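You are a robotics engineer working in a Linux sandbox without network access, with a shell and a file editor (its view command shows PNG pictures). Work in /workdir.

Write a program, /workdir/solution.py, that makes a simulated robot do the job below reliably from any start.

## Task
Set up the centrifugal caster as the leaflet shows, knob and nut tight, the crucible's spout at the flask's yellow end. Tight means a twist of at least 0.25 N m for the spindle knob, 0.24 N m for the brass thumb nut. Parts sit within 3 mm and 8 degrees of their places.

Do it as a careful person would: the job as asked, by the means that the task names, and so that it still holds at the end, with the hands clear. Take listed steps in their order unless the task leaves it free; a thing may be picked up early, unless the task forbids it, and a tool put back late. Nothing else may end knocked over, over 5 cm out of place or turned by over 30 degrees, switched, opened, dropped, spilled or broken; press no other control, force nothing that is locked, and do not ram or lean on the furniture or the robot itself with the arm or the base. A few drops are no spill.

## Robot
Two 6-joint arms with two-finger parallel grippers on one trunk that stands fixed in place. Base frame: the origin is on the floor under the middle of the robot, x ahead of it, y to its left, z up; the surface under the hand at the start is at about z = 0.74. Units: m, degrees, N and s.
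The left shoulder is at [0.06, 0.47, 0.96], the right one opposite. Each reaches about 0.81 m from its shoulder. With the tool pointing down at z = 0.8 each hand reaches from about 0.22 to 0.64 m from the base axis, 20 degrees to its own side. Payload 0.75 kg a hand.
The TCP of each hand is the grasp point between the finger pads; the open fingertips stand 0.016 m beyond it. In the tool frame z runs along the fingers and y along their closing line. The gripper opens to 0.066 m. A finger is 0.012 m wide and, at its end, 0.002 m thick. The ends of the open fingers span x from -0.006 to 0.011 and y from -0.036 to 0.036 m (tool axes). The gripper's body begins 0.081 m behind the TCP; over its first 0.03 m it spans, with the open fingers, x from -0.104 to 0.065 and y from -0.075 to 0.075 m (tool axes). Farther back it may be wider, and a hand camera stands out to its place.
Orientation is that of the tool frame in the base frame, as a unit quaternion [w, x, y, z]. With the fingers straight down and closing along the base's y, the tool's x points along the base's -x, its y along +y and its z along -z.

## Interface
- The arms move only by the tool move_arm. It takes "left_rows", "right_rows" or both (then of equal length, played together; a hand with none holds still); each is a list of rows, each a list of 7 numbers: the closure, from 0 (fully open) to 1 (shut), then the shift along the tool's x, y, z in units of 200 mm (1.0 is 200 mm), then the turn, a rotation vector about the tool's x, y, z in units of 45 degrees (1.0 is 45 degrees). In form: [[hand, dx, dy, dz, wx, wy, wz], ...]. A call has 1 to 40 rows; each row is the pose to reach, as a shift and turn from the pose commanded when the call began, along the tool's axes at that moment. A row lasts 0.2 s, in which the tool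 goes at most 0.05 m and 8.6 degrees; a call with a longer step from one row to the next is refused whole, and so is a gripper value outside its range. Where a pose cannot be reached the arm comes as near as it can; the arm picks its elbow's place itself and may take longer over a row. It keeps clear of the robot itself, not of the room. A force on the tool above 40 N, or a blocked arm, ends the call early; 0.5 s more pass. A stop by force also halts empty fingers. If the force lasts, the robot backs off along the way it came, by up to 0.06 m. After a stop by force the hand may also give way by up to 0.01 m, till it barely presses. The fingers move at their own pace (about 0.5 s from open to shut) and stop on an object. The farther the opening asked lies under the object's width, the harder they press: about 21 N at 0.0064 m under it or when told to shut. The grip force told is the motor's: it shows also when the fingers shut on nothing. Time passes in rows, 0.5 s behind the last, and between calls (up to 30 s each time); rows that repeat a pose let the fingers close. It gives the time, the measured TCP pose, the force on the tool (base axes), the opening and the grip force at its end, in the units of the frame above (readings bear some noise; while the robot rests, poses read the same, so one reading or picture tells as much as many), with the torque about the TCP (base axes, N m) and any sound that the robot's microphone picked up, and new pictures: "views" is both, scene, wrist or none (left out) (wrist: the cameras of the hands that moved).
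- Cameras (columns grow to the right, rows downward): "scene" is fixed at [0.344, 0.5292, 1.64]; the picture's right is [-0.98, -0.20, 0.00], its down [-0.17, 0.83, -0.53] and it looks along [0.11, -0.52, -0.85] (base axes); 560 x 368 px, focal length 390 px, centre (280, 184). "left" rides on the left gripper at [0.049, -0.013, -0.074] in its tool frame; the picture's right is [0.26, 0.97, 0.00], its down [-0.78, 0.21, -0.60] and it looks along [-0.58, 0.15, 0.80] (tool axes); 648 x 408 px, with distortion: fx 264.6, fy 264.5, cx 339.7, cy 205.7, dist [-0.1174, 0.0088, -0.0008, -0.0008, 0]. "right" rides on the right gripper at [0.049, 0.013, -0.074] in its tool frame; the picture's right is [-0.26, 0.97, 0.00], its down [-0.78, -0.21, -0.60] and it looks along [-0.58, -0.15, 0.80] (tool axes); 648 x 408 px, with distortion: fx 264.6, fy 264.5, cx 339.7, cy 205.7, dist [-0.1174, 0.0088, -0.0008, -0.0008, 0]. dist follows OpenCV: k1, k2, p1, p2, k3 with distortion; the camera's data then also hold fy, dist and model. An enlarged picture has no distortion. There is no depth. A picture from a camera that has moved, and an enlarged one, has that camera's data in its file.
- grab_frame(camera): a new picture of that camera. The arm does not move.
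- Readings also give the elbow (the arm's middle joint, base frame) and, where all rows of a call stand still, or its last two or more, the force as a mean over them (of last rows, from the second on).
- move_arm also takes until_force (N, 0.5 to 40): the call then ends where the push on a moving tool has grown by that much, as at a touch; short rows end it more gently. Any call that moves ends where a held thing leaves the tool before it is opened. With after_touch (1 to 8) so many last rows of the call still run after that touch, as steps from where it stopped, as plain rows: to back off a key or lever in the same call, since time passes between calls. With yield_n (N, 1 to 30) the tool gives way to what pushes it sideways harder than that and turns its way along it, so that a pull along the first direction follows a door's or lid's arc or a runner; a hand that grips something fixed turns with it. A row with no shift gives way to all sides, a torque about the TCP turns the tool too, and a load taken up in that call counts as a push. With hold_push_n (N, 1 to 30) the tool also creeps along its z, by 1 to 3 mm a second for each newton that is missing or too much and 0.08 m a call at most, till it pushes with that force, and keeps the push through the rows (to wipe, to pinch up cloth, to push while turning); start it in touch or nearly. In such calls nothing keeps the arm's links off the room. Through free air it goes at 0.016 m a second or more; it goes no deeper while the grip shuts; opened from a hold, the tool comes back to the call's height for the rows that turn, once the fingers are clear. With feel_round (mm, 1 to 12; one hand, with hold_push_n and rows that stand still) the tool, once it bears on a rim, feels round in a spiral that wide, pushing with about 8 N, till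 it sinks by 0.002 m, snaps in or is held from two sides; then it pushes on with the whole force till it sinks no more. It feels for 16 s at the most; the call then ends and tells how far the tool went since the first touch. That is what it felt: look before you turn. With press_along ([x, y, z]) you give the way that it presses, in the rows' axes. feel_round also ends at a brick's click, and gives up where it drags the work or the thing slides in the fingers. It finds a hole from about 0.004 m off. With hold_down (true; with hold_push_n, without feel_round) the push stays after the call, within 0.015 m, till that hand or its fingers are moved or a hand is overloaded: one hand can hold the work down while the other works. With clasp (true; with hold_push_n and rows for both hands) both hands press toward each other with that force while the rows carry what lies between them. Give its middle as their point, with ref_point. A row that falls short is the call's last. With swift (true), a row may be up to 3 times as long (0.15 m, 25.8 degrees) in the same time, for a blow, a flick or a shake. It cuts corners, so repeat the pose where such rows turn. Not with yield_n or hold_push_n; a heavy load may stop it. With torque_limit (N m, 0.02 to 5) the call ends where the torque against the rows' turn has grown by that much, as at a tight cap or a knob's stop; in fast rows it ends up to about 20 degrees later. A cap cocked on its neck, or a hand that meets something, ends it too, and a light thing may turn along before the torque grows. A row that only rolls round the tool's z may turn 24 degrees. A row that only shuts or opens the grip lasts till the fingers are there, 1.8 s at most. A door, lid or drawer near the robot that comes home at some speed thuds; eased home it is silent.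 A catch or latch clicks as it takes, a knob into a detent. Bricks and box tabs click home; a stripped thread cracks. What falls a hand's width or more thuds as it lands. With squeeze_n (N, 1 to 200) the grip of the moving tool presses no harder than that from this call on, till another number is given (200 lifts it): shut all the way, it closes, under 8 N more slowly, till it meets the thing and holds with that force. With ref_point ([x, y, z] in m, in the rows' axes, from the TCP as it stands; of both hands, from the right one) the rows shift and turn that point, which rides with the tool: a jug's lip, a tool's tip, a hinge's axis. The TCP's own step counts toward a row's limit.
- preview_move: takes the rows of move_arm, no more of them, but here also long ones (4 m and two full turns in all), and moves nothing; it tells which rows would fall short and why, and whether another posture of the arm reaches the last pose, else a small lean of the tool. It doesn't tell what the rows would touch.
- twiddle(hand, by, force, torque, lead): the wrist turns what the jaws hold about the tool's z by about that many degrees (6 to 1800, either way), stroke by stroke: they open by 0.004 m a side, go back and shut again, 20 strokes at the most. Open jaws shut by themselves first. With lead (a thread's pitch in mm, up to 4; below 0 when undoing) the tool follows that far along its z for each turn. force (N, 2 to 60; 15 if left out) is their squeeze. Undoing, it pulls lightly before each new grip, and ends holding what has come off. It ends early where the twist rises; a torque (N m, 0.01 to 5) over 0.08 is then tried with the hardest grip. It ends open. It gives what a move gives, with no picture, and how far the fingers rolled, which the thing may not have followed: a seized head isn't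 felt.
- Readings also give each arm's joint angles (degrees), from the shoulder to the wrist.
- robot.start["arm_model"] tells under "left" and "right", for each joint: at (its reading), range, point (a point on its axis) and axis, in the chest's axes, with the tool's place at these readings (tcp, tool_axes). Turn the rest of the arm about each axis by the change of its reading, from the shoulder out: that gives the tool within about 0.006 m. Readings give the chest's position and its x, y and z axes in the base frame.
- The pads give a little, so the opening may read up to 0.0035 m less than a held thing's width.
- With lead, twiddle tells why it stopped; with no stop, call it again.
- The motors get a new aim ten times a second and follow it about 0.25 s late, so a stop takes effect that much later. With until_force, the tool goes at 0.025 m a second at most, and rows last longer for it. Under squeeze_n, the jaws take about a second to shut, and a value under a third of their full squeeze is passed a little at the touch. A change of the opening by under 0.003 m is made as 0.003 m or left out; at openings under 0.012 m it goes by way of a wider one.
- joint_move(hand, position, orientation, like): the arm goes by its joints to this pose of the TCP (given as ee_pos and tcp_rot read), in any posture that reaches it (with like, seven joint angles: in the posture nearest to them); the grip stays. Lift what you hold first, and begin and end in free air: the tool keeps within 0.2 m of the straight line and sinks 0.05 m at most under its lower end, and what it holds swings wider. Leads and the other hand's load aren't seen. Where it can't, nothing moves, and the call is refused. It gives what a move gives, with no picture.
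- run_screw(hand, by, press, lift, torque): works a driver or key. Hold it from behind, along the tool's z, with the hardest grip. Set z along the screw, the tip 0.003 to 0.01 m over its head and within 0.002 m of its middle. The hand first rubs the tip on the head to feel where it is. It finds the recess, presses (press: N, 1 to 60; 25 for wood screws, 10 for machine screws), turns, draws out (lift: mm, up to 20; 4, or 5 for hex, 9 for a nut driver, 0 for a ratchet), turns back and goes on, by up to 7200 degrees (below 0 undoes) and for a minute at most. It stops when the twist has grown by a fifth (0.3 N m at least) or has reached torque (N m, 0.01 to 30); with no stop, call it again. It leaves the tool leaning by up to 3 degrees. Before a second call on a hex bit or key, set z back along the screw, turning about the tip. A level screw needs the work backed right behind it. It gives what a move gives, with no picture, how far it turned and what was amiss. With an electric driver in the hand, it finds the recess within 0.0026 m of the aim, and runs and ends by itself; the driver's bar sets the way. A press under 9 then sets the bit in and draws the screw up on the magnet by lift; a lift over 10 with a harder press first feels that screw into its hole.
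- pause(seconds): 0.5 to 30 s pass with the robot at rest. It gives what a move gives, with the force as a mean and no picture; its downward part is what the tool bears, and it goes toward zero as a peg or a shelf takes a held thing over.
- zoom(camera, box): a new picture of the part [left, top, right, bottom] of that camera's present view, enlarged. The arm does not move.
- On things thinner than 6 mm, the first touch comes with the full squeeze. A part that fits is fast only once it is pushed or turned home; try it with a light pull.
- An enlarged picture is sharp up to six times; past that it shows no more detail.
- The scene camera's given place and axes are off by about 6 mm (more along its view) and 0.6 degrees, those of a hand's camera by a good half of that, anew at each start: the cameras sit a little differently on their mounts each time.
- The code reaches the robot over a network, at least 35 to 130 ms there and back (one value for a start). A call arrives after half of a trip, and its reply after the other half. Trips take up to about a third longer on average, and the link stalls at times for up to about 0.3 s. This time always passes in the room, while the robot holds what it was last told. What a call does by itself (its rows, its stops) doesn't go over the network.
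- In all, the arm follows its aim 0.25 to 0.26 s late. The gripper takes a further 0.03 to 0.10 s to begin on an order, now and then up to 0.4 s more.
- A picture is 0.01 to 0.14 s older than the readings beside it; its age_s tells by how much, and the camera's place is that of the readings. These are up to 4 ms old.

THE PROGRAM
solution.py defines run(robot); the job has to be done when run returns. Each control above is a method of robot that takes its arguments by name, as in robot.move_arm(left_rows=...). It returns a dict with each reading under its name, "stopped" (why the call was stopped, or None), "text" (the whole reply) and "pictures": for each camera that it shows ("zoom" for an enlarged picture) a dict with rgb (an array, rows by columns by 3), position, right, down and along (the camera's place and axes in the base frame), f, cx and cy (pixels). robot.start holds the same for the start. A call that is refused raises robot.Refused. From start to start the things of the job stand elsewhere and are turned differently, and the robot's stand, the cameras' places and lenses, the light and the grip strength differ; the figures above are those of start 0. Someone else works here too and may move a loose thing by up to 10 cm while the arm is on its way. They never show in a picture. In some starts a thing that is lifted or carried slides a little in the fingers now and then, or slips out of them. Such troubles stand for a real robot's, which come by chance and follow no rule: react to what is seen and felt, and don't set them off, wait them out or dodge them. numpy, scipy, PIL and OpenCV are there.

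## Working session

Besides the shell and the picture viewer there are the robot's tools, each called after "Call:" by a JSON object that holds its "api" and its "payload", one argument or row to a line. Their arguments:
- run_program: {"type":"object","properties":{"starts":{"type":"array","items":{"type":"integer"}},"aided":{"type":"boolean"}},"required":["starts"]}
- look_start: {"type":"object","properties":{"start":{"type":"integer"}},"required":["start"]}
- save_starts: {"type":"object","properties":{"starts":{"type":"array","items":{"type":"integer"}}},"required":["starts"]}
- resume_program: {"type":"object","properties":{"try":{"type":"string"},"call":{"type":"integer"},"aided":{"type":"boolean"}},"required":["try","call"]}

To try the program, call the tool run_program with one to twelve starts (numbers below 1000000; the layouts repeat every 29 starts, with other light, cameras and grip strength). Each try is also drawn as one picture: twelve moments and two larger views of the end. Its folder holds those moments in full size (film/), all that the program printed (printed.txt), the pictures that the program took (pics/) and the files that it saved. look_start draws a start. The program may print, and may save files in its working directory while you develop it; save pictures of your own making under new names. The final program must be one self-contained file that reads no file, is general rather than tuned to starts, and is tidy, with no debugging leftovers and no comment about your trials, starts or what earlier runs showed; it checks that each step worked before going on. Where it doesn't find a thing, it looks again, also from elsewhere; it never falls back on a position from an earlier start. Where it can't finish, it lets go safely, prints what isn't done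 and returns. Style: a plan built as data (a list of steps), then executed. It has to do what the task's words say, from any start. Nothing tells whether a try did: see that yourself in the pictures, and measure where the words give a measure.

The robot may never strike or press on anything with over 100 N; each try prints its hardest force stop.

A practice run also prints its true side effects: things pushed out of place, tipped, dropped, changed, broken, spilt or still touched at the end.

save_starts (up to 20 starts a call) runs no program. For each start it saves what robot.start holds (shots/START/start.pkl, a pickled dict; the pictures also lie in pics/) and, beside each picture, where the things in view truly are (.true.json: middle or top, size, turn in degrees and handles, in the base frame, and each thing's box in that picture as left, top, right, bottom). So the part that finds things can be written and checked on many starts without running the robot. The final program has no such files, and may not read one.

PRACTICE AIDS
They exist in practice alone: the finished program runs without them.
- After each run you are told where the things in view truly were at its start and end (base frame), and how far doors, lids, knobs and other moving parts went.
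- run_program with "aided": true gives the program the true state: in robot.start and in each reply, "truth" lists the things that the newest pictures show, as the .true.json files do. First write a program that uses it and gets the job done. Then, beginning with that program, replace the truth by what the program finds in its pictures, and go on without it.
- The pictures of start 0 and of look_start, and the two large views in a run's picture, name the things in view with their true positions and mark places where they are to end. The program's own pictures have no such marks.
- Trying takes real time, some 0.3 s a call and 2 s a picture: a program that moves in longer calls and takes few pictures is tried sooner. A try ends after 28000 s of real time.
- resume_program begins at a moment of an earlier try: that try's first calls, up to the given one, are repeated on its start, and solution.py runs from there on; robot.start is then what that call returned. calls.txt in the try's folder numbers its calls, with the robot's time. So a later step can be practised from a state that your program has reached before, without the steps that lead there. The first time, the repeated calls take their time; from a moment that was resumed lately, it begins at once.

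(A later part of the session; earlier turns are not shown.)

```bash
cd /workdir && cat src/e_hand.py src/i_skills.py
```

```text
# ------------------------------------------------------------------ the robot's arms

UPPER_ARM, FOREARM, HAND, KINK = 0.3059, 0.3, 0.1997, 11.31 * DEG
JOINT_RANGE = np.array([[-170, -100, 28.5, -150, 10, -173], [170, 69.5, 170, 150, 124, 173]]) * DEG
FLANGE = np.array([[0, 0, 1.0], [0, 1, 0], [-1, 0, 0]])
DOWN = np.diag([-1.0, 1, -1])
WIDEST = 0.066
TRUNK_FRONT, TRUNK_TOP = 0.178, 0.847
SHOULDER_TORQUE = 12.0
PRESS = 5 * MM
OUTERMOST = np.vstack([oblong(-15, 15, -75, 75, -81), oblong(0, 59, -25, 25, -80), oblong(-24, 24, -56, 56, -45),
                       oblong(-104, 30, -25, 25, -105), oblong(-30, 30, -25, 25, -150)]) * MM


class Trouble(Exception):
    """Something did not go as planned."""


def chain(shoulder, q):
    """The tool's pose at these joint angles, and a point on each joint's axis with that axis."""
    R0 = rz(q[0])
    elbow = shoulder + R0 @ ry(q[1] + KINK) @ UP * UPPER_ARM
    R2 = R0 @ ry(q[1] + q[2] - np.pi / 2)
    wrist = elbow + R2[:, 0] * FOREARM
    R4 = R2 @ rx(q[3]) @ ry(q[4])
    T = pose(wrist + R4[:, 0] * HAND, R4 @ rx(q[5]) @ FLANGE)
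    return T, [shoulder, shoulder, elbow, wrist, wrist, wrist], [UP, R0[:, 1], R0[:, 1], R2[:, 0], R4[:, 1], R4[:, 0]]


def jacobian(shoulder, q):
    """How the tool shifts and turns, in its own axes, with each joint."""
    T, points, axes = chain(shoulder, q)
    return np.c_[np.cross(axes, T[:3, 3] - points) @ T[:3, :3], axes @ T[:3, :3]].T


def wrist_of(T):
    return T[:3, 3] - HAND * T[:3, 2]


def joints_for(shoulder, T):
    w = wrist_of(T) - shoulder
    d = np.clip(norm(w), 0.05, UPPER_ARM + FOREARM - 1e-4)
    waist = np.arctan2(w[1], w[0])
    lift = np.arctan2(norm(w[:2]), w[2]) - np.arccos((UPPER_ARM ** 2 + d * d - FOREARM ** 2) / (2 * UPPER_ARM * d))
    bend = np.pi - np.arccos((UPPER_ARM ** 2 + FOREARM ** 2 - d * d) / (2 * UPPER_ARM * FOREARM))
    M = (rz(waist) @ ry(lift + bend - np.pi / 2)).T @ T[:3, :3] @ FLANGE.T
    return np.array([waist, lift - KINK, bend + KINK, np.arctan2(M[1, 0], -M[2, 0]),
                     np.arccos(np.clip(M[0, 0], -1, 1)), np.arctan2(M[0, 1], M[0, 2])])


def tool_turn(heading=0.0, lean=0.0, cant=0.0):
    """Fingers down, then leaned so that they point toward a heading, and canted to one side."""
    return rz(heading) @ rx(cant) @ ry(-lean) @ DOWN


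class Errors:
    """What the pictures have told about the readings: offsets of the six joints and a shift in the
    room, as a Gaussian process over the posture, the load and the time."""

    def __init__(self):
        self.states, self.slopes, self.values, self.noises = np.zeros((0, 8)), [], [], []
        self.weights = np.zeros((0, 9))
        self.count = 0

    @staticmethod
    def kernel(a, b):
        apart = a[:, None] - b
        near = np.exp(-0.5 * (norm(apart[..., :6])[..., None] / (20 * DEG)) ** 2)
        lately = 0.6 ** abs(apart[..., 7:])
        load = (a[:, None, 6:7] * b[:, 6:7]) * np.array([0, 1, 1, 0.5, 0.5, 0])
        joints = 3 ** 2 + 1.2 ** 2 * np.exp(-0.5 * (apart[..., :6] / (35 * DEG)) ** 2) + 0.2 ** 2 * near + 4 * load
        shift = np.array([15, 15, 3]) ** 2 + 0.7 ** 2 * near + 0.5 ** 2 * lately
        return np.concatenate([(joints + 0.1 ** 2 * lately) * DEG ** 2, shift * MM ** 2], -1)

    def at(self, q, load):
        return (self.kernel(np.r_[q, load, self.count][None], self.states)[0] * self.weights).sum(0)

    def learn(self, q, load, slope, value, noise):
        self.count += 1
        self.states = np.vstack([self.states, np.r_[q, load, self.count]])[-60:]
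        self.slopes, self.values, self.noises = (
            (old + [new])[-60:] for old, new in ((self.slopes, slope), (self.values, value), (self.noises, noise)))
        J, n = np.array(self.slopes), len(self.states)
        K = np.einsum("aik,abk,bjk->aibj", J, self.kernel(self.states, self.states), J, optimize=True)
        K[np.arange(n), :, np.arange(n)] += self.noises
        solved = np.linalg.solve(K.reshape(6 * n, 6 * n), np.ravel(self.values))
        self.weights = np.einsum("aik,ai->ak", J, solved.reshape(n, 6))


class Hand:
    """An arm with its gripper and camera. Poses given to it and taken from it are true ones."""

    def __init__(self, robot, side):
        self.robot, self.side = robot, side
        self.sign = 1 if side == "left" else -1
        self.shoulder = np.array([0.06, 0.47 * self.sign, 0.96])
        self.flip = np.array([-self.sign, 1, 1, -self.sign, 1, -self.sign])
        self.errors, self.held, self.grasp, self.load, self.opening = Errors(), None, None, 0.0, WIDEST
        self.extra_sag, self.extra_rub, self.strength = np.zeros(6), np.zeros(6), SHOULDER_TORQUE
        self.read(robot.start)
        self.aim, self.aim_known = self.q, False
        self.lens = robot.start["pictures"][side]
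        self.told_mount = self.mount = inv(self.read_pose(self.q)) @ camera_pose(self.lens)
        self.home = pose((0.28, 0.42 * self.sign, 1.06), DOWN)

    def read_pose(self, q):
        return chain(self.shoulder, q)[0]

    def true_pose(self, q):
        error = self.errors.at(q, self.load)
        return pose(error[6:]) @ self.read_pose(q + error[:6])

    def readings_for(self, T):
        q = joints_for(self.shoulder, T)
        for _ in range(3):
            error = self.errors.at(q, self.load)
            q = joints_for(self.shoulder, pose(-error[6:]) @ T) - error[:6]
        return q

    @property
    def T(self):
        return self.true_pose(self.q)

    def read(self, reply):
        self.reply = reply
        self.gap = reply[self.side + "_finger_gap"]
        self.q = np.delete(reply[self.side + "_joint angles"], 2) * DEG * self.flip
        turned = Rotation.from_quat(np.roll(reply[self.side + "_tcp_rot"], -1)).as_matrix()
        self.sharpen(pose(reply[self.side + "_ee_pos"], turned), 0.04 * DEG)

    def sharpen(self, T, doubt):
        """Bring the joint readings into line with a reading of the tool's pose."""
        weights = 1 / slack(0.12, 0.12, 0.06, 0.06)
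        J = jacobian(self.shoulder, self.q) * weights[:, None]
        miss = between(self.read_pose(self.q), T) * weights
        self.q = self.q + np.linalg.solve(J.T @ J + np.eye(6) / doubt ** 2, J.T @ miss)

    def learn(self, T, covariance):
        """Take in that a picture shows the tool at T."""
        error = self.errors.at(self.q, self.load)
        for _ in range(2):
            guess = pose(error[6:]) @ self.read_pose(self.q + error[:6])
            slope = np.c_[jacobian(self.shoulder, self.q + error[:6]), np.r_[guess[:3, :3].T, np.zeros((3, 3))]]
            miss = between(guess, T)
            value = miss + slope @ error
            spread = np.r_[[(2 * DEG) ** 2] * 6, [(5 * MM) ** 2] * 3][:, None] * slope.T
            error = error + spread @ np.linalg.solve(slope @ spread + covariance, miss)
        self.errors.learn(self.q, self.load, slope, value, covariance)

    def lag(self, q, way):
        """How far the soft joints stay from their aim when they come from below (1) or above (-1)."""
        T, points, axes = chain(self.shoulder, q)
        sinks = -np.cross(axes, T[:3, 3] - points)[:, 2]
        out = norm((points[3] - self.shoulder)[:2])
        sag = sinks * (np.array([0, 0, 0.8, 2.2, 2.0, 0]) + self.load * np.array([0, 2.1, 3.5, 9, 9, 0]))
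        sag[1] += 3.1 * out
        rub = np.array([0.14, 0.55 + 0.47 * sag[1], 0.45, 0.15, 0.2, 0.2])
        return (sag - way * rub) * DEG + self.extra_sag - way * self.extra_rub

    def send(self, aims, openings=None, **options):
        """Play these joint aims, one a row."""
        rows, last = [], self.aim
        for aim, opening in zip(aims, openings or [self.opening] * len(aims)):
            x = between(self.read_pose(last), self.read_pose(aim))
            count = int(max(norm(x[:3]) / 0.047, norm(x[3:]) / (8.2 * DEG))) + 1
            rows += [(last + (aim - last) * k / count, opening) for k in range(1, count + 1)]
            last = aim
        for first in range(0, len(rows), 40):
            part, origin = rows[first:first + 40], self.read_pose(self.aim)
            options[self.side + "_rows"] = [
                np.r_[1 - opening / WIDEST, between(origin, self.read_pose(aim)) / slack(200, 200, 45, 45)].tolist()
                for aim, opening in part]
            self.read(self.robot.move_arm(**options))
            self.aim, self.opening = part[-1]
            if self.reply["stopped"]:
                self.aim, self.aim_known = self.q, False
                raise Trouble(f"the {self.side} arm stopped: {self.reply['stopped']}")

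    def jump(self, q):
        """Go by the joints, after which the motors' aim is known exactly."""
        T = self.read_pose(q)
        self.read(self.robot.joint_move(
            hand=self.side, position=T[:3, 3].tolist(), like=np.insert(q * self.flip / DEG, 2, 0).tolist(),
            orientation=np.roll(Rotation.from_matrix(T[:3, :3]).as_quat(), 1).tolist()))
        self.aim, self.aim_known = q, True

    def leads(self, path):
        """The aims that lead the joints through these readings, and the way that each goes last."""
        way, aims = np.zeros(6), []
        for last, q in zip([self.q] + path, path):
            way = np.clip(way + (q - last) / (0.08 * DEG), -1, 1)
            aims.append(np.clip(q - self.lag(q, way), *JOINT_RANGE))
        return aims, way

    def follow(self, poses, free=True):
        """Go through these poses, one a row, and ease off so that the joints stay where they are.
        In free air a share of the miss is allowed for from then on."""
        path = [self.readings_for(T) for T in poses]
        aims, way = self.leads(path)
        self.send(aims + [aims[-1], np.clip(path[-1] - self.lag(path[-1], 0), *JOINT_RANGE)])
        if free:
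            if norm(self.T[:3, 3] - poses[-1][:3, 3]) > 0.015:
                raise Trouble(f"the {self.side} hand was held up")
            miss = 0.25 * np.clip(self.q - path[-1], -0.6 * DEG, 0.6 * DEG)
            miss[1] *= way[1] > 0 or self.lifts(self.q, self.load)
            self.extra_sag += miss
            self.extra_rub[1] -= miss[1] * way[1]

    def line(self, T, pace=0.02):
        """Poses from here to T, with the wrist on a straight line."""
        start = self.T
        x = between(start, T)
        count = int(max(norm(x[:3]) / pace, norm(x[3:]) / (6 * DEG))) + 1
        return [pose(wrist_of(start) * (1 - t) + wrist_of(T) * t, start[:3, :3] @ turn(x[3:] * t)) @ pose(UP * HAND)
                for t in np.arange(1, count + 1) / count]

    def go(self, T, across=5 * MM, height=6 * MM, pace=0.02, tries=5):
        """Go straight to T and correct till the tool is within these distances of it."""
        for _ in range(tries):
            goal = self.eased(T)
            miss = self.T[:3, 3] - goal[:3, 3]
            if norm(miss[:2]) < across and abs(miss[2]) < height and norm(between(self.T, goal)[3:]) < 1.2 * DEG:
                break
            self.follow(self.line(goal, pace))

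    def rub(self, T, point, radius):
        """Go to T and let the shoulder press a little, while the other joints sweep a point of the tool
        to and fro in one direction after another."""
        q = self.readings_for(raised(self.eased(raised(T, -PRESS)), PRESS))
        true, points, axes = chain(self.shoulder, q + self.errors.at(q, self.load)[:6])
        lever, down = np.cross(axes, apply(true, point) - points).T, np.eye(6)[1]
        t = np.arange(1, 39 if radius else 8)[:, None]
        sweeps = radius * np.sin(t * np.pi / 4) * np.c_[np.cos(t * np.pi / 38), np.sin(t * np.pi / 38), 0 * t]
        rolls = radius / 0.17 * np.sin(t * np.pi / 2.6)
        wiggle = np.c_[0 * t, 0 * t, np.linalg.solve(lever[:, 2:5], (sweeps - rolls * lever[:, 5]).T).T, rolls]
        aim = q - down * PRESS / lever[2, 1] - self.lag(q, down)
        self.send(list(self.aim + np.minimum(t / 6, 1) * (aim + wiggle - self.aim)) + [aim])

    def effort(self, q, load):
        """The share of its strength that the shoulder needs to lift the arm with a load."""
        T, points, _ = chain(self.shoulder, q)
        out = ([points[2], points[3], T[:3, 3]] - self.shoulder) @ rz(q[0])[:, 0]
        return out @ (9.5, 8.0, 3.5 + 9.81 * load) / self.strength

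    def lifts(self, q, load):
        return self.effort(q, load) < 0.96

    def eased(self, T):
        """T, tilted about the held part as far as it takes to spare the shoulder a lift that is beyond it."""
        if not self.held or self.lifts(self.q, self.load):
            return T
        pivot, axis = (T @ self.held.T)[:3, 3], rz(self.q[0])[:, 1]
        options = [pose(pivot, turn(axis * angle * DEG)) @ pose(-pivot) @ T for angle in np.arange(0, 4.1, 0.25)]
        return next((A for A in options if self.readings_for(A)[1] > self.q[1] - 0.05 * DEG), options[-1])

    def rise(self, height, pace=0.02):
        self.follow(self.line(raised(self.T, height), pace), free=False)

    def grip(self, opening):
        if opening != self.opening:
            self.send([self.aim], [opening])

    def holds(self):
        return self.gap > max(self.grasp.width - 6 * MM, 0.5 * MM)

    def empty(self):
        self.held.T, self.held.held = self.T @ self.held.T, False
        self.held, self.load = None, 0.0

    def strain(self, T, load=0.0, lifting=False):
        """How awkward a pose is; infinite where it is out of reach or the load cannot be lifted from it."""
        if norm(wrist_of(T) - self.shoulder) > 0.63:
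            return np.inf
        q = self.readings_for(T)
        if (q < JOINT_RANGE[0] + 3 * DEG).any() or (q > JOINT_RANGE[1] - 3 * DEG).any():
            return np.inf
        room, effort = self.trunk_room(q), self.effort(q, load)
        if room < 4 * MM or lifting and effort > 0.965:
            return np.inf
        q = q / DEG
        return (max(0, 60 - q[2]) / 18) ** 2 + (max(0, 40 - q[4]) / 20) ** 2 + (q[3] / 70) ** 2 + (q[5] / 130) ** 2 \
            + max(0, 2 - room / 0.008) ** 2 + (25 if lifting else 8) * max(0, effort - 0.88)

    def trunk_room(self, q):
        x, _, z = apply(self.read_pose(q), OUTERMOST).T
        return np.maximum(x - TRUNK_FRONT, z - TRUNK_TOP).min()

    def calibrate(self):
        """Find where the camera sits from where it shows the open fingers."""
        self.grip(WIDEST)
        jaws, here = self.jaws(), np.eye(4)
        picture = self.picture(oblong(0, 0, -0.036, 0.036, 0.01), 0.012)
        snap(picture, here, jaws, [pose(self.mount[:3, 2] * d * MM) for d in range(-15, 16, 3)], (), 0.012)
        for reach in (25, 10):
            fit([picture], here, slack(), {jaws: slack(5, 5, 0.07, 0.07)}, reach=reach)
        if jaws.support > 0.65:
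            self.mount = inv(jaws.T) @ self.mount
        return jaws.support > 0.65

    def jaws(self):
        return Body("jaws", np.eye(4), True, jaws_shape(round(self.gap / MM, 1)))

    def picture(self, points=None, margin=0.0):
        """A picture of the whole view, or enlarged so that it holds these points of the tool frame."""
        if points is None:
            data = self.robot.grab_frame(camera=self.side)["pictures"][self.side]
        else:
            X = apply(inv(self.mount), points)
            X = np.concatenate([X + (a, b, 0) for a in (-margin, margin) for b in (-margin, margin)])
            flat = np.clip(X[:, :2] / np.maximum(X[:, 2:], 0.01), (-1.5, -1), (1.5, 1))
            r2, (k1, k2) = (flat ** 2).sum(1, keepdims=True), self.lens["dist"][:2]
            uv = flat * (1 + k1 * r2 + k2 * r2 ** 2) * self.lens["f"] + (self.lens["cx"], self.lens["cy"])
            whole = np.array(self.lens["rgb"].shape[1::-1])
            size = whole * np.clip((np.ptp(uv, axis=0) / whole).max(), 1 / 6, 0.9)
            corner = np.clip((uv.min(0) + uv.max(0) - size) / 2, 0, whole - size)
            box = np.r_[corner, corner + size].astype(int).tolist()
            data = self.robot.zoom(camera=self.side, box=box)["pictures"]["zoom"]
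        self.sharpen(camera_pose(data) @ inv(self.told_mount), 0.1 * DEG)
        return Picture(data, self.mount)


# ------------------------------------------------------------------ the skills

PITCH = 1.5 * MM
PLAY = slack(0.4, 0.2, 0.1, 1.5)
JOINT_DRAG = 0.15
RUBS = [3.5 * MM, 4.5 * MM, 6 * MM, 4 * MM, 7 * MM]


class Seat(namedtuple("Seat", "anchor place entries loose")):
    """A part's place on the base or the arm. On its way down the part meets a pin or a rim at each of the
    heights `entries`. A loose seat does not centre it."""

    @property
    def T(self):
        return self.anchor.T @ self.place

    def holding(self, hand, height):
        """The tool's pose that holds its part at this height over the seat."""
        return raised(self.T, height) @ inv(hand.held.T)

    def miss(self, hand):
        return between(self.T, hand.T @ hand.held.T)

    def catches(self, T):
        """Whether a part at T is on the seat's pin or within its rim."""
        miss = between(self.T, T)
        return norm(miss[:2]) < 6 * MM and -0.01 < miss[2] < self.entries[0] - 2 * MM


class Fitter(Workplace):
    """Takes parts from the bench and puts them on the caster."""

    # -------------------------------------------------------------- taking and letting go

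    def approach(self, hand, part, grasp):
        hand.grip(grasp.opening)
        self.travel(hand, backed(part.T, grasp, 0.06))
        for height, near, doubt in ((60, 15, 15), (24, 4, 5), (4, 3, 3)):
            hand.go(backed(part.T, grasp, height * MM), near * MM, near * MM, 0.01)
            if not self.sight(hand, part, doubt * MM):
                self.miss(part, hand)
                raise Trouble(f"the {part.name} is not where it was")
        hand.go(part.T @ grasp.G, 1.5 * MM, 1.2 * MM, 3 * MM)
        if norm(between(hand.T, part.T @ grasp.G)[:3]) > 4 * MM:
            raise Trouble(f"the fingers do not get to the {part.name}")

    def grab(self, part, move):
        hand, grasp = move.hand, move.grasp
        self.approach(hand, part, grasp)
        hand.grip(0.0)
        if abs(hand.gap + 1 * MM - grasp.width) > 3.5 * MM:
            raise Trouble(f"the fingers missed the {part.name}")
        middle = apply(inv(hand.T) @ part.T @ grasp.G, PAD)
        part.T, part.held = pose((0, -middle[1], 0)) @ inv(hand.T) @ part.T, True
        hand.held, hand.grasp, hand.load = part, grasp, part.load

    def lift(self, hand):
        part, grasp, lying = hand.held, hand.grasp, hand.T @ hand.held.T
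        away = backed(hand.T @ inv(grasp.G), grasp, 0.04 if grasp.slant else 0.022)
        hand.follow(hand.line(away, 8 * MM), free=False)
        if hand.T[2, 3] < away[2, 3] - 0.013 and hand.effort(hand.q, hand.load) > 0.88:
            hand.strength *= min(hand.effort(hand.q, hand.load), 0.98)
            self.set_down(hand, flattened(hand.T @ part.T, lying[2, 3]))
            raise Trouble(f"the {part.name} is too heavy to lift from there")
        self.check_held(hand)

    def check_held(self, hand):
        near = apply(hand.held.T, hand.held.shape.skin)
        self.find_held(hand, hand.picture(near[norm(near) < 0.1], 8 * MM))

    def let_go(self, hand):
        hand.grip(release_opening(hand.grasp))
        hand.empty()

    def lay_down(self, hand, goal):
        self.travel(hand, raised(goal, 0.02) @ inv(hand.held.T))
        self.check_held(hand)
        self.set_down(hand, goal)

    def set_down(self, hand, goal):
        part = hand.held
        hand.follow(hand.line(raised(goal, -2 * MM) @ inv(part.T), 4 * MM), free=False)
        self.let_go(hand)
        part.T = flattened(part.T, goal[2, 3])
        hand.rise(0.03, 0.01)
        if not self.sight(hand, part, 8 * MM):
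            self.miss(part, hand)
            raise Trouble(f"the {part.name} did not stay where it was laid")

    def shift(self, part, move):
        """Take a part to another place on the bench."""
        self.grab(part, move)
        self.lift(move.hand)
        self.lay_down(move.hand, move.goal)

    def slide(self, part, move):
        """Draw a part nearer while the bench bears most of it."""
        self.grab(part, move)
        move.hand.load *= 0.35
        self.set_down(move.hand, move.goal)

    def put_aside(self, hand):
        grasp = hand.grasp._replace(G=inv(hand.held.T))
        move = stopover(self, Body(hand.held.name, hand.T @ hand.held.T), [Move(0, hand, grasp, None)])
        if not move.hand:
            raise Trouble(f"there is no place to lay the {hand.held.name} down")
        self.lay_down(hand, move.goal)

    # -------------------------------------------------------------- putting parts on the caster

    def caster(self):
        return {self.base: slack(), self.rotor: PLAY} if self.rotor else {self.base: slack()}

    def look_at_seat(self, hand, seat, doubt):
        skin = apply(seat.anchor.T, seat.anchor.shape.skin)
        if not self.look(hand, {seat.anchor: None, **self.caster()}, doubt, skin[norm(skin - seat.T[:3, 3]) < 0.07]):
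            raise Trouble(f"the caster's {seat.anchor.name} does not show as it should")

    def hover(self, hand, seat):
        """Bring the held part over its seat, coming from the shoulder's side."""
        short = pose(rz(hand.readings_for(seat.holding(hand, 0))[0])[:, 0] * -0.015 * hand.load)
        self.travel(hand, short @ seat.holding(hand, seat.entries[0] + 0.03))
        self.look_at_seat(hand, seat, 0.012)
        for height, near, pace in ((17, 4, 8), (7, 2.5, 4)):
            hand.go(seat.holding(hand, seat.entries[0] + height * MM), near * MM, 4 * MM, pace * MM, 3)
            self.look_at_seat(hand, seat, near * MM)

    def enter(self, hand, seat, entry):
        """Get the held part onto the pin, or past the rim, that it meets at this height."""
        for radius in [0.0] * seat.loose + RUBS:
            if seat.miss(hand)[2] > entry + 9 * MM:
                hand.follow(hand.line(seat.holding(hand, entry + 6 * MM), 4 * MM), free=False)
                self.look_at_seat(hand, seat, 2 * MM)
            height = seat.miss(hand)[2]
            if height < entry - 1.5 * MM:
                return
            hand.rub(seat.holding(hand, min(height, entry + 0.5 * MM)), hand.held.T[:3, 3], radius)
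            self.look_at_seat(hand, seat, 2 * MM)
            if norm(seat.miss(hand)[:2]) > 6 * MM:
                break
        raise Trouble(f"the {hand.held.name} does not go on")

    def lower(self, hand, seat):
        """Lower the held part onto its seat, a piece at a time, working it loose where it sticks."""
        for _ in range(8):
            height = max(seat.miss(hand)[2] - 0.016, -2 * MM)
            hand.follow(hand.line(hand.eased(seat.holding(hand, height)), 3 * MM), free=False)
            if seat.miss(hand)[2] > height + 7 * MM:
                hand.rub(seat.holding(hand, seat.miss(hand)[2]), hand.held.T[:3, 3], RUBS[0])
                self.look_at_seat(hand, seat, 2 * MM)
            if seat.miss(hand)[2] < 2 * MM:
                return

    def centre(self, hand, seat):
        """Lift the held part and set it down again till it is in the middle of its seat."""
        for near in np.linspace(1, 1.8, 6) * MM:
            self.look_at_seat(hand, seat, 2 * MM)
            if norm(seat.miss(hand)[:2]) < near:
                return
            hand.follow(hand.line(seat.holding(hand, 4 * MM), 3 * MM), free=False)
            self.lower(hand, seat)

    def mount(self, hand, seat):
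        """Put the held part on its seat and let go."""
        if not seat.catches(hand.T @ hand.held.T):
            self.lift(hand)
            self.hover(hand, seat)
        for entry in seat.entries:
            self.enter(hand, seat, entry)
        self.lower(hand, seat)
        if seat.loose:
            self.centre(hand, seat)
        self.let_go(hand)
        hand.rise(0.025, 6 * MM)

    def inspect(self, hand, part, seat):
        """Measure a part on the caster: on its seat, where it was let go, or stuck on its way down."""
        self.look_at_seat(hand, seat, 4 * MM)
        free = {part: slack(2, 3, 2, 6 * (part.kind.symmetry < ROUND)), **self.caster()}
        stuck = [raised(seat.T, height) for height in np.arange(5 * MM, seat.entries[0] + 3 * MM, 5 * MM)]
        for T in [seat.T, part.T] + stuck:
            part.T = T
            if self.look(hand, free, 3 * MM):
                return
        self.miss(part, hand)
        raise Trouble(f"the {part.name} does not show on its seat")

    # -------------------------------------------------------------- turning a thread

    def stroke_for(self, part):
        """The hand, the grasp and the arc round the part's axis for the longest easy stroke."""
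        best, yaws = (0.0, None, None, None), np.arange(-24, 24) * 7.5 * DEG
        for hand, lean in product(self.hands, LEANS[LEANS > 0]):
            grasp = grasp_for(PINCHES[part.name][0], 0.0, lean)
            poses = [pose(part.T[:3, 3], rz(yaw)) for yaw in yaws]
            arc = []
            for yaw, T in zip(yaws, poses):
                easy = strain_at(hand, grasp, T) < 3 and \
                    crowding(self, hand, part, grasp, raised(T, -9 * MM), False) < 2.5
                arc = (arc + [yaw])[-17:] if easy else []
                worth = len(arc) - 2 * grasp.cost
                if len(arc) > 3 and (worth > best[0] or not best[1]):
                    best = worth, hand, grasp, (arc[-1], arc[0])
        if not best[1]:
            raise Trouble(f"no hand can turn the {part.name}")
        return best[1:]

    def swing(self, hand, part, grasp, first, last):
        """Take the hand round the part's axis. Gives the twist against it at the end."""
        yaws = np.linspace(first, last, int(abs(last - first) / (7.6 * DEG)) + 2)[1:]
        aims, _ = hand.leads([hand.readings_for(pose(part.T[:3, 3], rz(yaw)) @ grasp.G) for yaw in yaws])
        hand.send(aims + aims[-1:] * 2)
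        return hand.reply[hand.side + "_ft_torque"][2]

    def screw(self, part, seat, twist):
        """Turn a knob or nut down its thread, stroke by stroke, till it takes more than this twist."""
        hand, grasp, (first, last) = self.stroke_for(part)
        self.approach(hand, part, grasp._replace(G=inv(part.T) @ pose(part.T[:3, 3], rz(first)) @ grasp.G))
        readings, peaks = [], []
        for _ in range(int(10 * 2 * np.pi / (first - last))):
            self.look(hand, {part: slack(0.3, 2, 0.1, 15), **self.caster()}, 3 * MM)
            near = between(seat.T, part.T)[2] < 2 * MM
            hand.grip(0.0)
            if abs(hand.gap + 1 * MM - grasp.width) > 3.5 * MM:
                raise Trouble(f"the fingers missed the {part.name}")
            marks, felt = np.linspace(first, last, round((first - last) / (7.5 * DEG)) + 1 if near else 2), [0.0]
            drag = np.percentile(readings, 30) if len(readings) > 4 else JOINT_DRAG
            for here, yaw in zip(marks, marks[1:]):
                felt.append(self.swing(hand, part, grasp, here, yaw) - np.clip(drag, 0.05, 0.25))
                if min(felt[-2:]) > 1.8 * twist:
                    break
            hand.grip(grasp.opening)
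            readings += [felt[1] + drag] * (not near)
            peaks += [max(felt)] * bool(near and sorted(felt)[-2] > 1.1 * twist)
            if near and min(felt[-2:]) > 1.8 * twist or len(peaks) == 2:
                hand.rise(0.025, 6 * MM)
                return
            part.T = part.T @ pose(UP * PITCH * (yaw - first) / (2 * np.pi), rz(yaw - first))
            self.swing(hand, part, grasp, yaw, first)
            hand.go(pose(part.T[:3, 3], rz(first)) @ grasp.G, 2 * MM, 2 * MM, 3 * MM)
        raise Trouble(f"the {part.name} does not get tight")
```

```bash
cd /workdir && cat src/g_place.py src/j_plan.py
```

```text
# ------------------------------------------------------------------ what is where

FLASK_ON_REST = 6 * MM
VIEWS = [(0.36, 0.10), (0.22, 0.12), (0.47, 0.15), (0.52, 0.30), (0.36, 0.32), (0.22, 0.33),
         (0.29, 0.02), (0.42, 0.23), (0.29, 0.22), (0.56, 0.42), (0.42, 0.45)]


def resting_height(body):
    return BENCH + FLASK_ON_REST * (body.name == "flask")


class Workplace:
    """The two hands and all that they have seen."""

    def __init__(self, robot):
        self.robot, self.hands = robot, [Hand(robot, side) for side in ("left", "right")]
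        self.base, self.rotor, self.rest, self.leaflet, self.loose = None, None, None, None, []
        self.oriented, self.lost = set(), []

    def things(self):
        return [body for body in [self.base, self.rotor, self.rest, self.leaflet] + self.loose
                if body and not body.held]

    def screens(self, hand):
        return [hand.jaws()] + [hand.held] * bool(hand.held) + self.things()

    def miss(self, part, hand):
        """Take in that a part is no longer where it was thought to be."""
        if part.held:
            hand.empty()
        self.loose.remove(part)
        self.lost.append(part)

    # -------------------------------------------------------------- moving clear of things

    def gap_around(self, T, shape, skip=None, far=0.02):
        """The room between a shape at T and the things."""
        skin = apply(T, shape.skin)
        low, high = skin.min(0), skin.max(0)
        for thing in self.things():
            theirs, their_low, their_high = thing.extent()
            if thing is not skip and max(*(low - their_high), *(their_low - high)) < far:
                far = thing.shape.distance(apply(inv(thing.T), skin), far)
                far = shape.distance(apply(inv(T), theirs), far)
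        return far

    def headroom(self, points):
        """The room over the bench and over low things that may stand beside the parts."""
        return (points[:, 2] - BENCH - 0.045 * (abs(points[:, 1] - self.base.T[1, 3]) > 0.41)).min()

    def clearance(self, hand, T, opening, skip=None):
        """The room around the fingers, and around the rest of the gripper and the forearm."""
        fingers = self.gap_around(T, jaws_shape(round(opening / MM)), skip)
        q = joints_for(hand.shoulder, T)
        forearm = self.gap_around(pose(wrist_of(T), rz(q[0]) @ ry(q[1] + q[2] - np.pi / 2)), FOREARM_SHAPE)
        return fingers, min(self.gap_around(T, GRIPPER, skip), forearm, self.headroom(apply(T, GRIPPER.skin)))

    def crossing(self, hand, start, goal):
        """Poses from one to the other that are in reach, turning either way round, or None."""
        spin = Rotation.from_matrix(goal[:3, :3] @ start[:3, :3].T).as_quat()
        short = wrap(2 * np.arctan2(spin[2], spin[3]))
        for angle in (short, short - np.copysign(2 * np.pi, short)):
            rest = rotvec((rz(angle) @ start[:3, :3]).T @ goal[:3, :3])
            count = int(max(norm(wrist_of(goal) - wrist_of(start)) / 0.03, (abs(angle) + norm(rest)) / (6 * DEG))) + 2
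            poses = [pose(wrist_of(start) * (1 - t) + wrist_of(goal) * t, rz(angle * t) @ start[:3, :3] @ turn(rest * t))
                     @ pose(UP * HAND) for t in np.linspace(0, 1, count)]
            path = np.array([hand.readings_for(T) for T in poses])
            if (abs(np.clip(path, *JOINT_RANGE) - path)[1:, 3:] == 0).all() and abs(np.diff(path, axis=0)).max() < 1:
                return poses
        if not hand.held:
            first, last = hand.readings_for(start), hand.readings_for(goal)
            return [hand.true_pose(q) for q in np.linspace(first, last, int(abs(last - first).max() / (5 * DEG)) + 2)]

    def passes(self, hand, T, room):
        jaws = jaws_shape(round(hand.gap / MM))
        if min(*self.clearance(hand, T, hand.gap), self.headroom(apply(T, jaws.corners))) < room \
                or hand.trunk_room(hand.readings_for(T)) < 4 * MM:
            return False
        if not hand.held:
            return True
        skin = apply(T @ hand.held.T, hand.held.shape.skin)
        return min(self.gap_around(T @ hand.held.T, hand.held.shape), self.headroom(skin),
                   np.maximum(skin[:, 0] - TRUNK_FRONT, skin[:, 2] - TRUNK_TOP).min() + 0.01) >= room

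    def travel(self, hand, goal):
        """Up, across at the lowest height that clears everything, and down to the goal."""
        for other in self.hands:
            if other is not hand and goal is not hand.home and norm((other.T - other.home)[:3, 3]) > 0.06:
                self.travel(other, other.home)
        start = hand.T
        for height in np.arange(min(start[2, 3], goal[2, 3]), 1.12, 0.02):
            ends = [raised(T, max(0, height - T[2, 3])) for T in (start, goal)]
            poses = self.crossing(hand, *ends)
            if poses and (not self.base or all(self.passes(hand, T, 0.016) for T in poses)):
                down = np.linspace(ends[1][2, 3] - goal[2, 3], 0, int((ends[1][2, 3] - goal[2, 3]) / 0.02) + 2)
                if hand.held:
                    hand.follow(hand.line(ends[0]))
                hand.follow(hand.line(ends[0], 0.03) + poses + [raised(goal, dz) for dz in down])
                return
        raise Trouble(f"the {hand.side} hand has no clear way")

    # -------------------------------------------------------------- looking

    def measure(self, hand, picture, free, reach, start=None):
        """Fit the bodies and the hand's pose to a picture; keep the result if the first body fits."""
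        bodies, before = list(free), [body.T for body in free]
        carrier, covariance = fit([picture], hand.T, slack(8, 8, 2.5, 2.5), free, self.screens(hand), reach, start)
        if bodies[0].support < 0.55 or bodies[0].seen < 40:
            for body, body.T in zip(bodies, before):
                pass
            return False
        hand.learn(carrier, 6 * covariance[:6, :6] + np.diag(slack(0.1, 0.1, 0.05, 0.05) ** 2))
        change = covariance[6:, :6] @ np.linalg.solve(covariance[:6, :6], between(carrier, hand.T))
        for body, x in zip(bodies, change.reshape(-1, 6)):
            body.T = body.T @ step(x)
        return True

    def look(self, hand, free, doubt, focus=None):
        """Look closely at the first of these bodies, which may seem off by `doubt`, and at what is held."""
        target = next(iter(free))
        focus = apply(target.T, target.shape.corners) if focus is None else focus
        points = apply(inv(hand.T), focus)
        if hand.held:
            near = apply(hand.held.T, hand.held.shape.skin)
            points = np.vstack([points, near[norm(near) < 0.07]])
        picture = hand.picture(points, doubt + 3 * MM)
        if hand.held:
            self.find_held(hand, picture)
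        expected, middle = target.T, focus.mean(0)
        ray = middle - (hand.T @ hand.mount)[:3, 3]
        start = None
        if doubt > 3 * MM:
            spins = (0,) if target.kind.symmetry == ROUND or doubt < 8 * MM else (-4 * DEG, 0, 4 * DEG)
            depths = np.linspace(-doubt, doubt, 2 * int(doubt / norm(ray) * 25) + 3) * 0.7
            snap(picture, hand.T, target, [pose(middle + unit(ray) * depth, rz(spin)) @ pose(-middle) @ expected
                                           for depth, spin in product(depths, spins)], self.screens(hand), doubt)
            start, target.T = expected @ inv(target.T) @ hand.T, expected
        return self.measure(hand, picture, free, 3.5 * MM * picture.f / norm(ray), start)

    def find_held(self, hand, picture):
        """Measure how the part sits in the fingers, where it may have slid or swung."""
        part, screens = hand.held, self.screens(hand)
        if not hand.holds():
            raise Trouble(f"the {part.name} is not in the fingers")
        before, results = part.T, []
        for swings in (None, (0,), (-6, -3, 3, 6), (-24, -18, -12, 12, 18, 24)):
            if swings:
                snap(picture, hand.T, part, [pose(PAD, ry(a * DEG)) @ pose(-PAD) @ before for a in swings],
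                     screens, 8 * MM)
            for reach in (20, 8):
                fit([picture], hand.T, slack(), {part: slack(2, 2, 3, 3 * (part.kind.symmetry < ROUND))},
                    screens, reach)
            results.append((part.support, part.T))
            if part.support > 0.75:
                break
        part.support, part.T = max(results, key=itemgetter(0))
        if part.support < 0.4:
            part.T = before
            raise Trouble(f"the {part.name} does not show in the fingers")

    def sight(self, hand, part, doubt, focus=None):
        """Look closely at a part that lies on the bench."""
        return self.look(hand, {part: slack(15, 0.2, 0.1, 8 * (part.kind.symmetry < ROUND))}, doubt, focus)

    # -------------------------------------------------------------- searching

    def search(self, hand, picture, name):
        """The thing of this name that the picture shows and a closer look confirms, or None."""
        screens, kind, found = self.screens(hand), KINDS[name], []
        view = PlanView(picture, hand.T, [body for body in screens if body is not self.rest])
        if self.base:
            view.seen &= (abs(GRID - self.base.T[:2, 3] + (0.1, 0)) < (0.38, 0.45)).all(-1)
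        for poses in view.guesses(kind, 8):
            body = Body(name, poses[0])
            score = snap(picture, hand.T, body, [raised(T, resting_height(body) - BENCH) for T in poses], screens, 0.01)
            if score > (0.25 if kind.tint == GREEN else 0.42) and share_seen(picture, hand.T, body, screens) > 0.6:
                found.append((score, body))
        for _, body in sorted(found, key=lambda guess: -guess[0])[:3]:
            close = hand.picture(apply(inv(hand.T) @ body.T, body.shape.corners), 0.012)
            if self.confirm(hand, close, body, screens, view.bench):
                return body, close
        return None, None

    def confirm(self, hand, picture, body, screens, bench):
        """Whether the body, or the body turned end for end, has the picture's edges and its own tint."""
        middle = pose(np.array([body.kind.patch[0], 0, 0]) * MM * (body.name != "flask"))
        turns = (0, np.pi) if body.kind.symmetry == 1 else (0,)
        guess, results = body.T, []
        for angle in turns:
            snap(picture, hand.T, body, [guess @ middle @ pose(R=rz(angle + a * DEG)) @ inv(middle)
                                         for a in (-6, -3, -1.5, 0, 1.5, 3, 6)], screens, 0.012)
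            for reach in (14, 7):
                fit([picture], hand.T, slack(), {body: slack(8, 8, 3, 4)}, screens, reach)
            results.append((body.support, body.T))
        body.support, body.T = max(results, key=itemgetter(0))
        x, y, z, length, width = np.array(body.kind.patch) * MM
        spots = [(x + a * length, y + b * width, z) for a, b in product(np.linspace(-0.42, 0.42, 8), repeat=2)]
        uv = picture.project(apply(in_camera(picture, hand.T, body), spots))
        u, v = uv[picture.shows(uv)].astype(int).T
        tinted = (likeness(picture.tone[v, u] @ TINT.T - bench, body.kind.tint) > 0.2).sum() > 0.25 * len(spots)
        lies = abs(body.T[2, 3] - resting_height(body)) < (0.025 if self.base else 0.07) and tilt_of(body.T) < 12 * DEG
        return body.support > 0.6 and tinted and lies

    def orient(self, hand, picture):
        """Set the hand's readings right by the caster's base, where the picture shows it."""
        if hand in self.oriented:
            if share_seen(picture, hand.T, self.base, self.screens(hand)) > 0.5:
                self.look(hand, {self.base: slack()}, 0.015)
            return
        known = self.base, self.rest, self.loose
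        self.base, self.rest, self.loose = None, None, []
        seen, close = self.search(hand, picture, "base")
        self.base, self.rest, self.loose = known
        if seen and not self.base:
            ends = [seen.T, seen.T @ pose(R=rz(np.pi))]
            hub = hand.picture(apply(inv(hand.T) @ seen.T, circle(36, 66) * MM))
            contrasts = np.array([pin_contrast(hub, hand, T) for T in ends])
            if contrasts.max() > 2 * contrasts.min():
                seen.T = ends[contrasts.argmax()]
                level = flattened(seen.T) @ inv(seen.T) @ hand.T
                self.base = Body("base", flattened(pose(wrist_of(hand.T) - wrist_of(level)) @ seen.T))
        if seen and self.base:
            ends = round(wrap(yaw_of(self.base.T) - yaw_of(seen.T)) / np.pi)
            start = self.base.T @ inv(seen.T @ pose(R=rz(ends * np.pi))) @ hand.T
            if self.measure(hand, close, {self.base: slack()}, 6, start):
                self.oriented.add(hand)

    def survey(self, names, near=None):
        """Look from one place after another till these things are found. Gives what is still missing."""
        names = list(names)
        views = [(hand, pose((x, y * hand.sign, 1.02), DOWN)) for part in (VIEWS[:3], VIEWS[3:6], VIEWS[6:])
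                 for hand in self.hands for x, y in part]
        if near is not None:
            views.sort(key=lambda view: norm(view[1][:2, 3] + (0.08, 0) - near[:2]))
        for hand, view in views:
            if not names and hand in self.oriented:
                continue
            hand.grip(WIDEST)
            self.travel(hand, view)
            if hand.mount is hand.told_mount and not hand.calibrate():
                continue
            picture = hand.picture()
            self.orient(hand, picture)
            for name in list(names) * (hand in self.oriented):
                body, _ = self.search(hand, picture, name)
                if body:
                    eye = (hand.T @ hand.mount)[:3, 3]
                    ray = body.T[:3, 3] - eye
                    body.T = pose(eye + ray * (resting_height(body) - eye[2]) / ray[2], rz(yaw_of(body.T)))
                    if self.gap_around(body.T, body.shape, self.rest) > -5 * MM:
                        self.loose.append(body)
                        names.remove(name)
                        if name == "flask" and not self.rest:
                            self.rest = Body("rest", flattened(body.T), shape=FLASK_REST)
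        return names

    def find_leaflet(self):
        """Find the leaflet's stand with the scene camera, which the known things set right."""
        scene = self.robot.start["pictures"]["scene"]
        camera, pictures = camera_pose(scene), [Picture(scene)]
        for hand in self.hands:
            self.travel(hand, hand.home)
            picture = Picture(self.robot.grab_frame(camera="scene")["pictures"]["scene"])
            _, uv, normal = map(np.vstack, zip(*[outline(picture, camera, body, (), 80) for body in self.things()]))
            picture.centre = picture.centre + best_shift(picture, uv, normal, 16, 1)[0]
            pictures.append(picture)
        score, T = leaflet_in(pictures, camera, self.base)
        if score < 0.25:
            raise Trouble("the leaflet is not to be seen")
        self.leaflet = Body("leaflet", T, shape=LEAFLET)


# ------------------------------------------------------------------ the plan

# seat: the part's place on the base or the arm; thread: how far over it the part is left, to be screwed down;
# entries: how far over that it meets a pin or a rim; loose: no pin centres it. In mm; the twist is in N m.
Task = namedtuple("Task", "action part on seat entries loose thread twist", defaults=[None, None, (), False, 0, 0])
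PLAN = [
    Task("find", "parts"),
    Task("make room for", "arm"),
    Task("fit", "arm", "base", (0, 0, 62), entries=[38, 9]),
    Task("fit", "collar", "base", (0, 0, 74), entries=[26]),
    Task("fit", "knob", "base", (0, 0, 84), entries=[7], thread=9),
    Task("tighten", "knob", "base", (0, 0, 84), twist=0.25),
    Task("fit", "large weight", "arm", (-120, 0, 12), entries=[52.5]),
    Task("fit", "large weight", "arm", (-120, 0, 24), entries=[40.5]),
    Task("fit", "small weight", "arm", (-120, 0, 36), entries=[28.5]),
    Task("fit", "nut", "arm", (-120, 0, 48), entries=[9.5], thread=7),
    Task("tighten", "nut", "arm", (-120, 0, 48), twist=0.24),
    Task("fit", "cradle", "arm", (142, 0, 12), entries=[7]),
    Task("fit", "carriage", "arm", (68, 0, 12), entries=[7]),
    Task("fit", "crucible", "arm", (68, 0, 20), entries=[8], loose=True),
    Task("fit", "flask", "arm", (142, 0, 20.7), entries=[45, 32], loose=True),
]
FITS = [task for task in PLAN if task.action == "fit"]
ATTEMPTS = 8


class Job(Fitter):
    def seat_of(self, task):
        return Seat(self.base if task.on == "base" else self.rotor, pose((task.seat + UP * task.thread) * MM),
                    np.array(task.entries) * MM, task.loose)

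    def part_for(self, task):
        """A loose part of the kind that the step needs; what has gone missing is searched for first."""
        self.search_lost()
        for part in self.loose:
            if part.name == task.part:
                return part
        raise Trouble(f"no {task.part} is to be seen")

    def search_lost(self):
        self.lost = [part for part in self.lost if self.survey([part.name], part.T[:3, 3])]

    def ready_move(self, part, goal, lift):
        """The move that takes the part to its goal, after laying it down elsewhere if that helps."""
        ideal = best_move(self, part, None, goal, lift)
        for tolerance in (3, 5, 7, np.inf, np.inf) if ideal.hand else ():
            direct = best_move(self, part, part.T, goal, lift)
            if direct.cost < ideal.cost + tolerance:
                return direct
            firsts = pickups(self, part)
            detour = stopover(self, part, firsts, ideal)
            if direct.hand and not detour.hand:
                return direct
            if not detour.hand:
                detour = stopover(self, part, pickups(self, part, 400), ideal)
            if not detour.hand:
                detour = stopover(self, part, firsts, toward=ideal.hand) if firsts else slide_for(self, part)
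            if not detour.hand:
                break
            (self.shift if firsts else self.slide)(part, detour)
        raise Trouble(f"no grasp takes the {part.name} to its place")

    def attach(self, part):
        """Count a part as one with the arm from now on."""
        self.loose = [other for other in self.loose if other is not part]
        if self.rotor:
            self.rotor.shape = self.rotor.shape.joined(part.shape, inv(self.rotor.T) @ part.T)
        else:
            self.rotor = part

    @contextmanager
    def imagine(self, tasks):
        """For a while, think of these steps as done."""
        loose, self.loose = self.loose, [part for part in self.loose if part.name != "arm"]
        for task in tasks:
            self.attach(Body(task.part, self.seat_of(task).T))
        yield
        self.loose, self.rotor = loose, None

    # -------------------------------------------------------------- the steps

    def find(self, _):
        if not self.base:
            for hand in self.hands:
                hand.jump(joints_for(hand.shoulder, hand.home))
        wanted = Counter(task.part for task in FITS) - Counter(part.name for part in self.loose)
        missing = self.survey(sorted(wanted.elements(), key=lambda name: -KINDS[name].patch[4]))
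        if missing:
            raise Trouble("not to be seen: " + ", ".join(missing))
        self.find_leaflet()

    def make_room_for(self, _):
        """Move away the parts that would be hard to get at once the arm is on."""
        self.search_lost()
        for part in [part for part in self.loose if part.name != "arm"]:
            number = max(k for k, task in enumerate(FITS) if task.part == part.name)
            task, others = FITS[number], list(self.loose)
            with self.imagine(FITS[:number]):
                later = best_move(self, part, part.T, None)
            if later.cost < 1 and not later.grasp.slant:
                continue
            firsts = pickups(self, part)
            if firsts and (later.cost > firsts[0].cost + 1 or later.grasp.slant):
                with self.imagine(FITS[:number]):
                    ideal = best_move(self, part, None, self.seat_of(task).T)
                    self.loose = others
                    detour = stopover(self, part, firsts, ideal)
                if detour.hand:
                    self.shift(part, detour)

    def fit(self, task):
        seat, part = self.seat_of(task), self.part_for(task)
        move = self.ready_move(part, seat.T, seat.entries[0] + 0.03)
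        hand, seat = move.hand, seat._replace(place=inv(seat.anchor.T) @ move.goal)
        self.grab(part, move)
        try:
            self.mount(hand, seat)
        except Trouble as trouble:
            fell_on = part.held and not hand.holds() and norm(seat.miss(hand)[:2]) < 0.01
            if not (fell_on or part.held and seat.catches(hand.T @ part.T) and not seat.loose):
                raise
            print(f"fit the {part.name}: {trouble}")
            self.let_go(hand)
            self.recover()
        self.inspect(hand, part, seat)
        miss = between(seat.T, part.T)
        if norm(miss[:3]) > 2.5 * MM or norm(miss[3:]) > 6 * DEG:
            raise Trouble(f"the {part.name} does not sit right")
        if not task.thread:
            self.attach(part)

    def tighten(self, task):
        part = self.part_for(task)
        self.screw(part, self.seat_of(task), task.twist)
        self.attach(part)

    # -------------------------------------------------------------- when a step goes wrong

    def recover(self):
        """Get the hands free of whatever they touch, and lay down what they hold."""
        for hand in self.hands:
            if hand.held and not hand.holds():
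                self.miss(hand.held, hand)
            if not hand.held:
                hand.grip(min(WIDEST, hand.gap + 0.012))
            if hand.T[2, 3] < 1.0:
                hand.rise(0.06, 0.01)
            if not hand.aim_known:
                hand.jump(np.clip(hand.q - hand.lag(hand.q, 0), *JOINT_RANGE))
            if hand.held:
                self.put_aside(hand)

    def carry_out(self, task):
        """Do a step, trying again where it goes wrong. Gives whether it is done."""
        for attempt in range(ATTEMPTS):
            try:
                if attempt:
                    self.recover()
                getattr(self, task.action.replace(" ", "_"))(task)
                return True
            except (Trouble, self.robot.Refused) as trouble:
                print(f"{task.action} the {task.part}: {trouble}")
        return False

    def withdraw(self):
        for _ in range(3):
            with suppress(Trouble, self.robot.Refused):
                self.recover()
                for hand in self.hands:
                    self.travel(hand, hand.home)
                return


def run(robot):
    job = Job(robot)
    left = list(dropwhile(job.carry_out, PLAN))
    job.withdraw()
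    print("Not done: " + "; ".join(f"{task.action} the {task.part}" for task in left) if left
          else "The caster is set up.")
```

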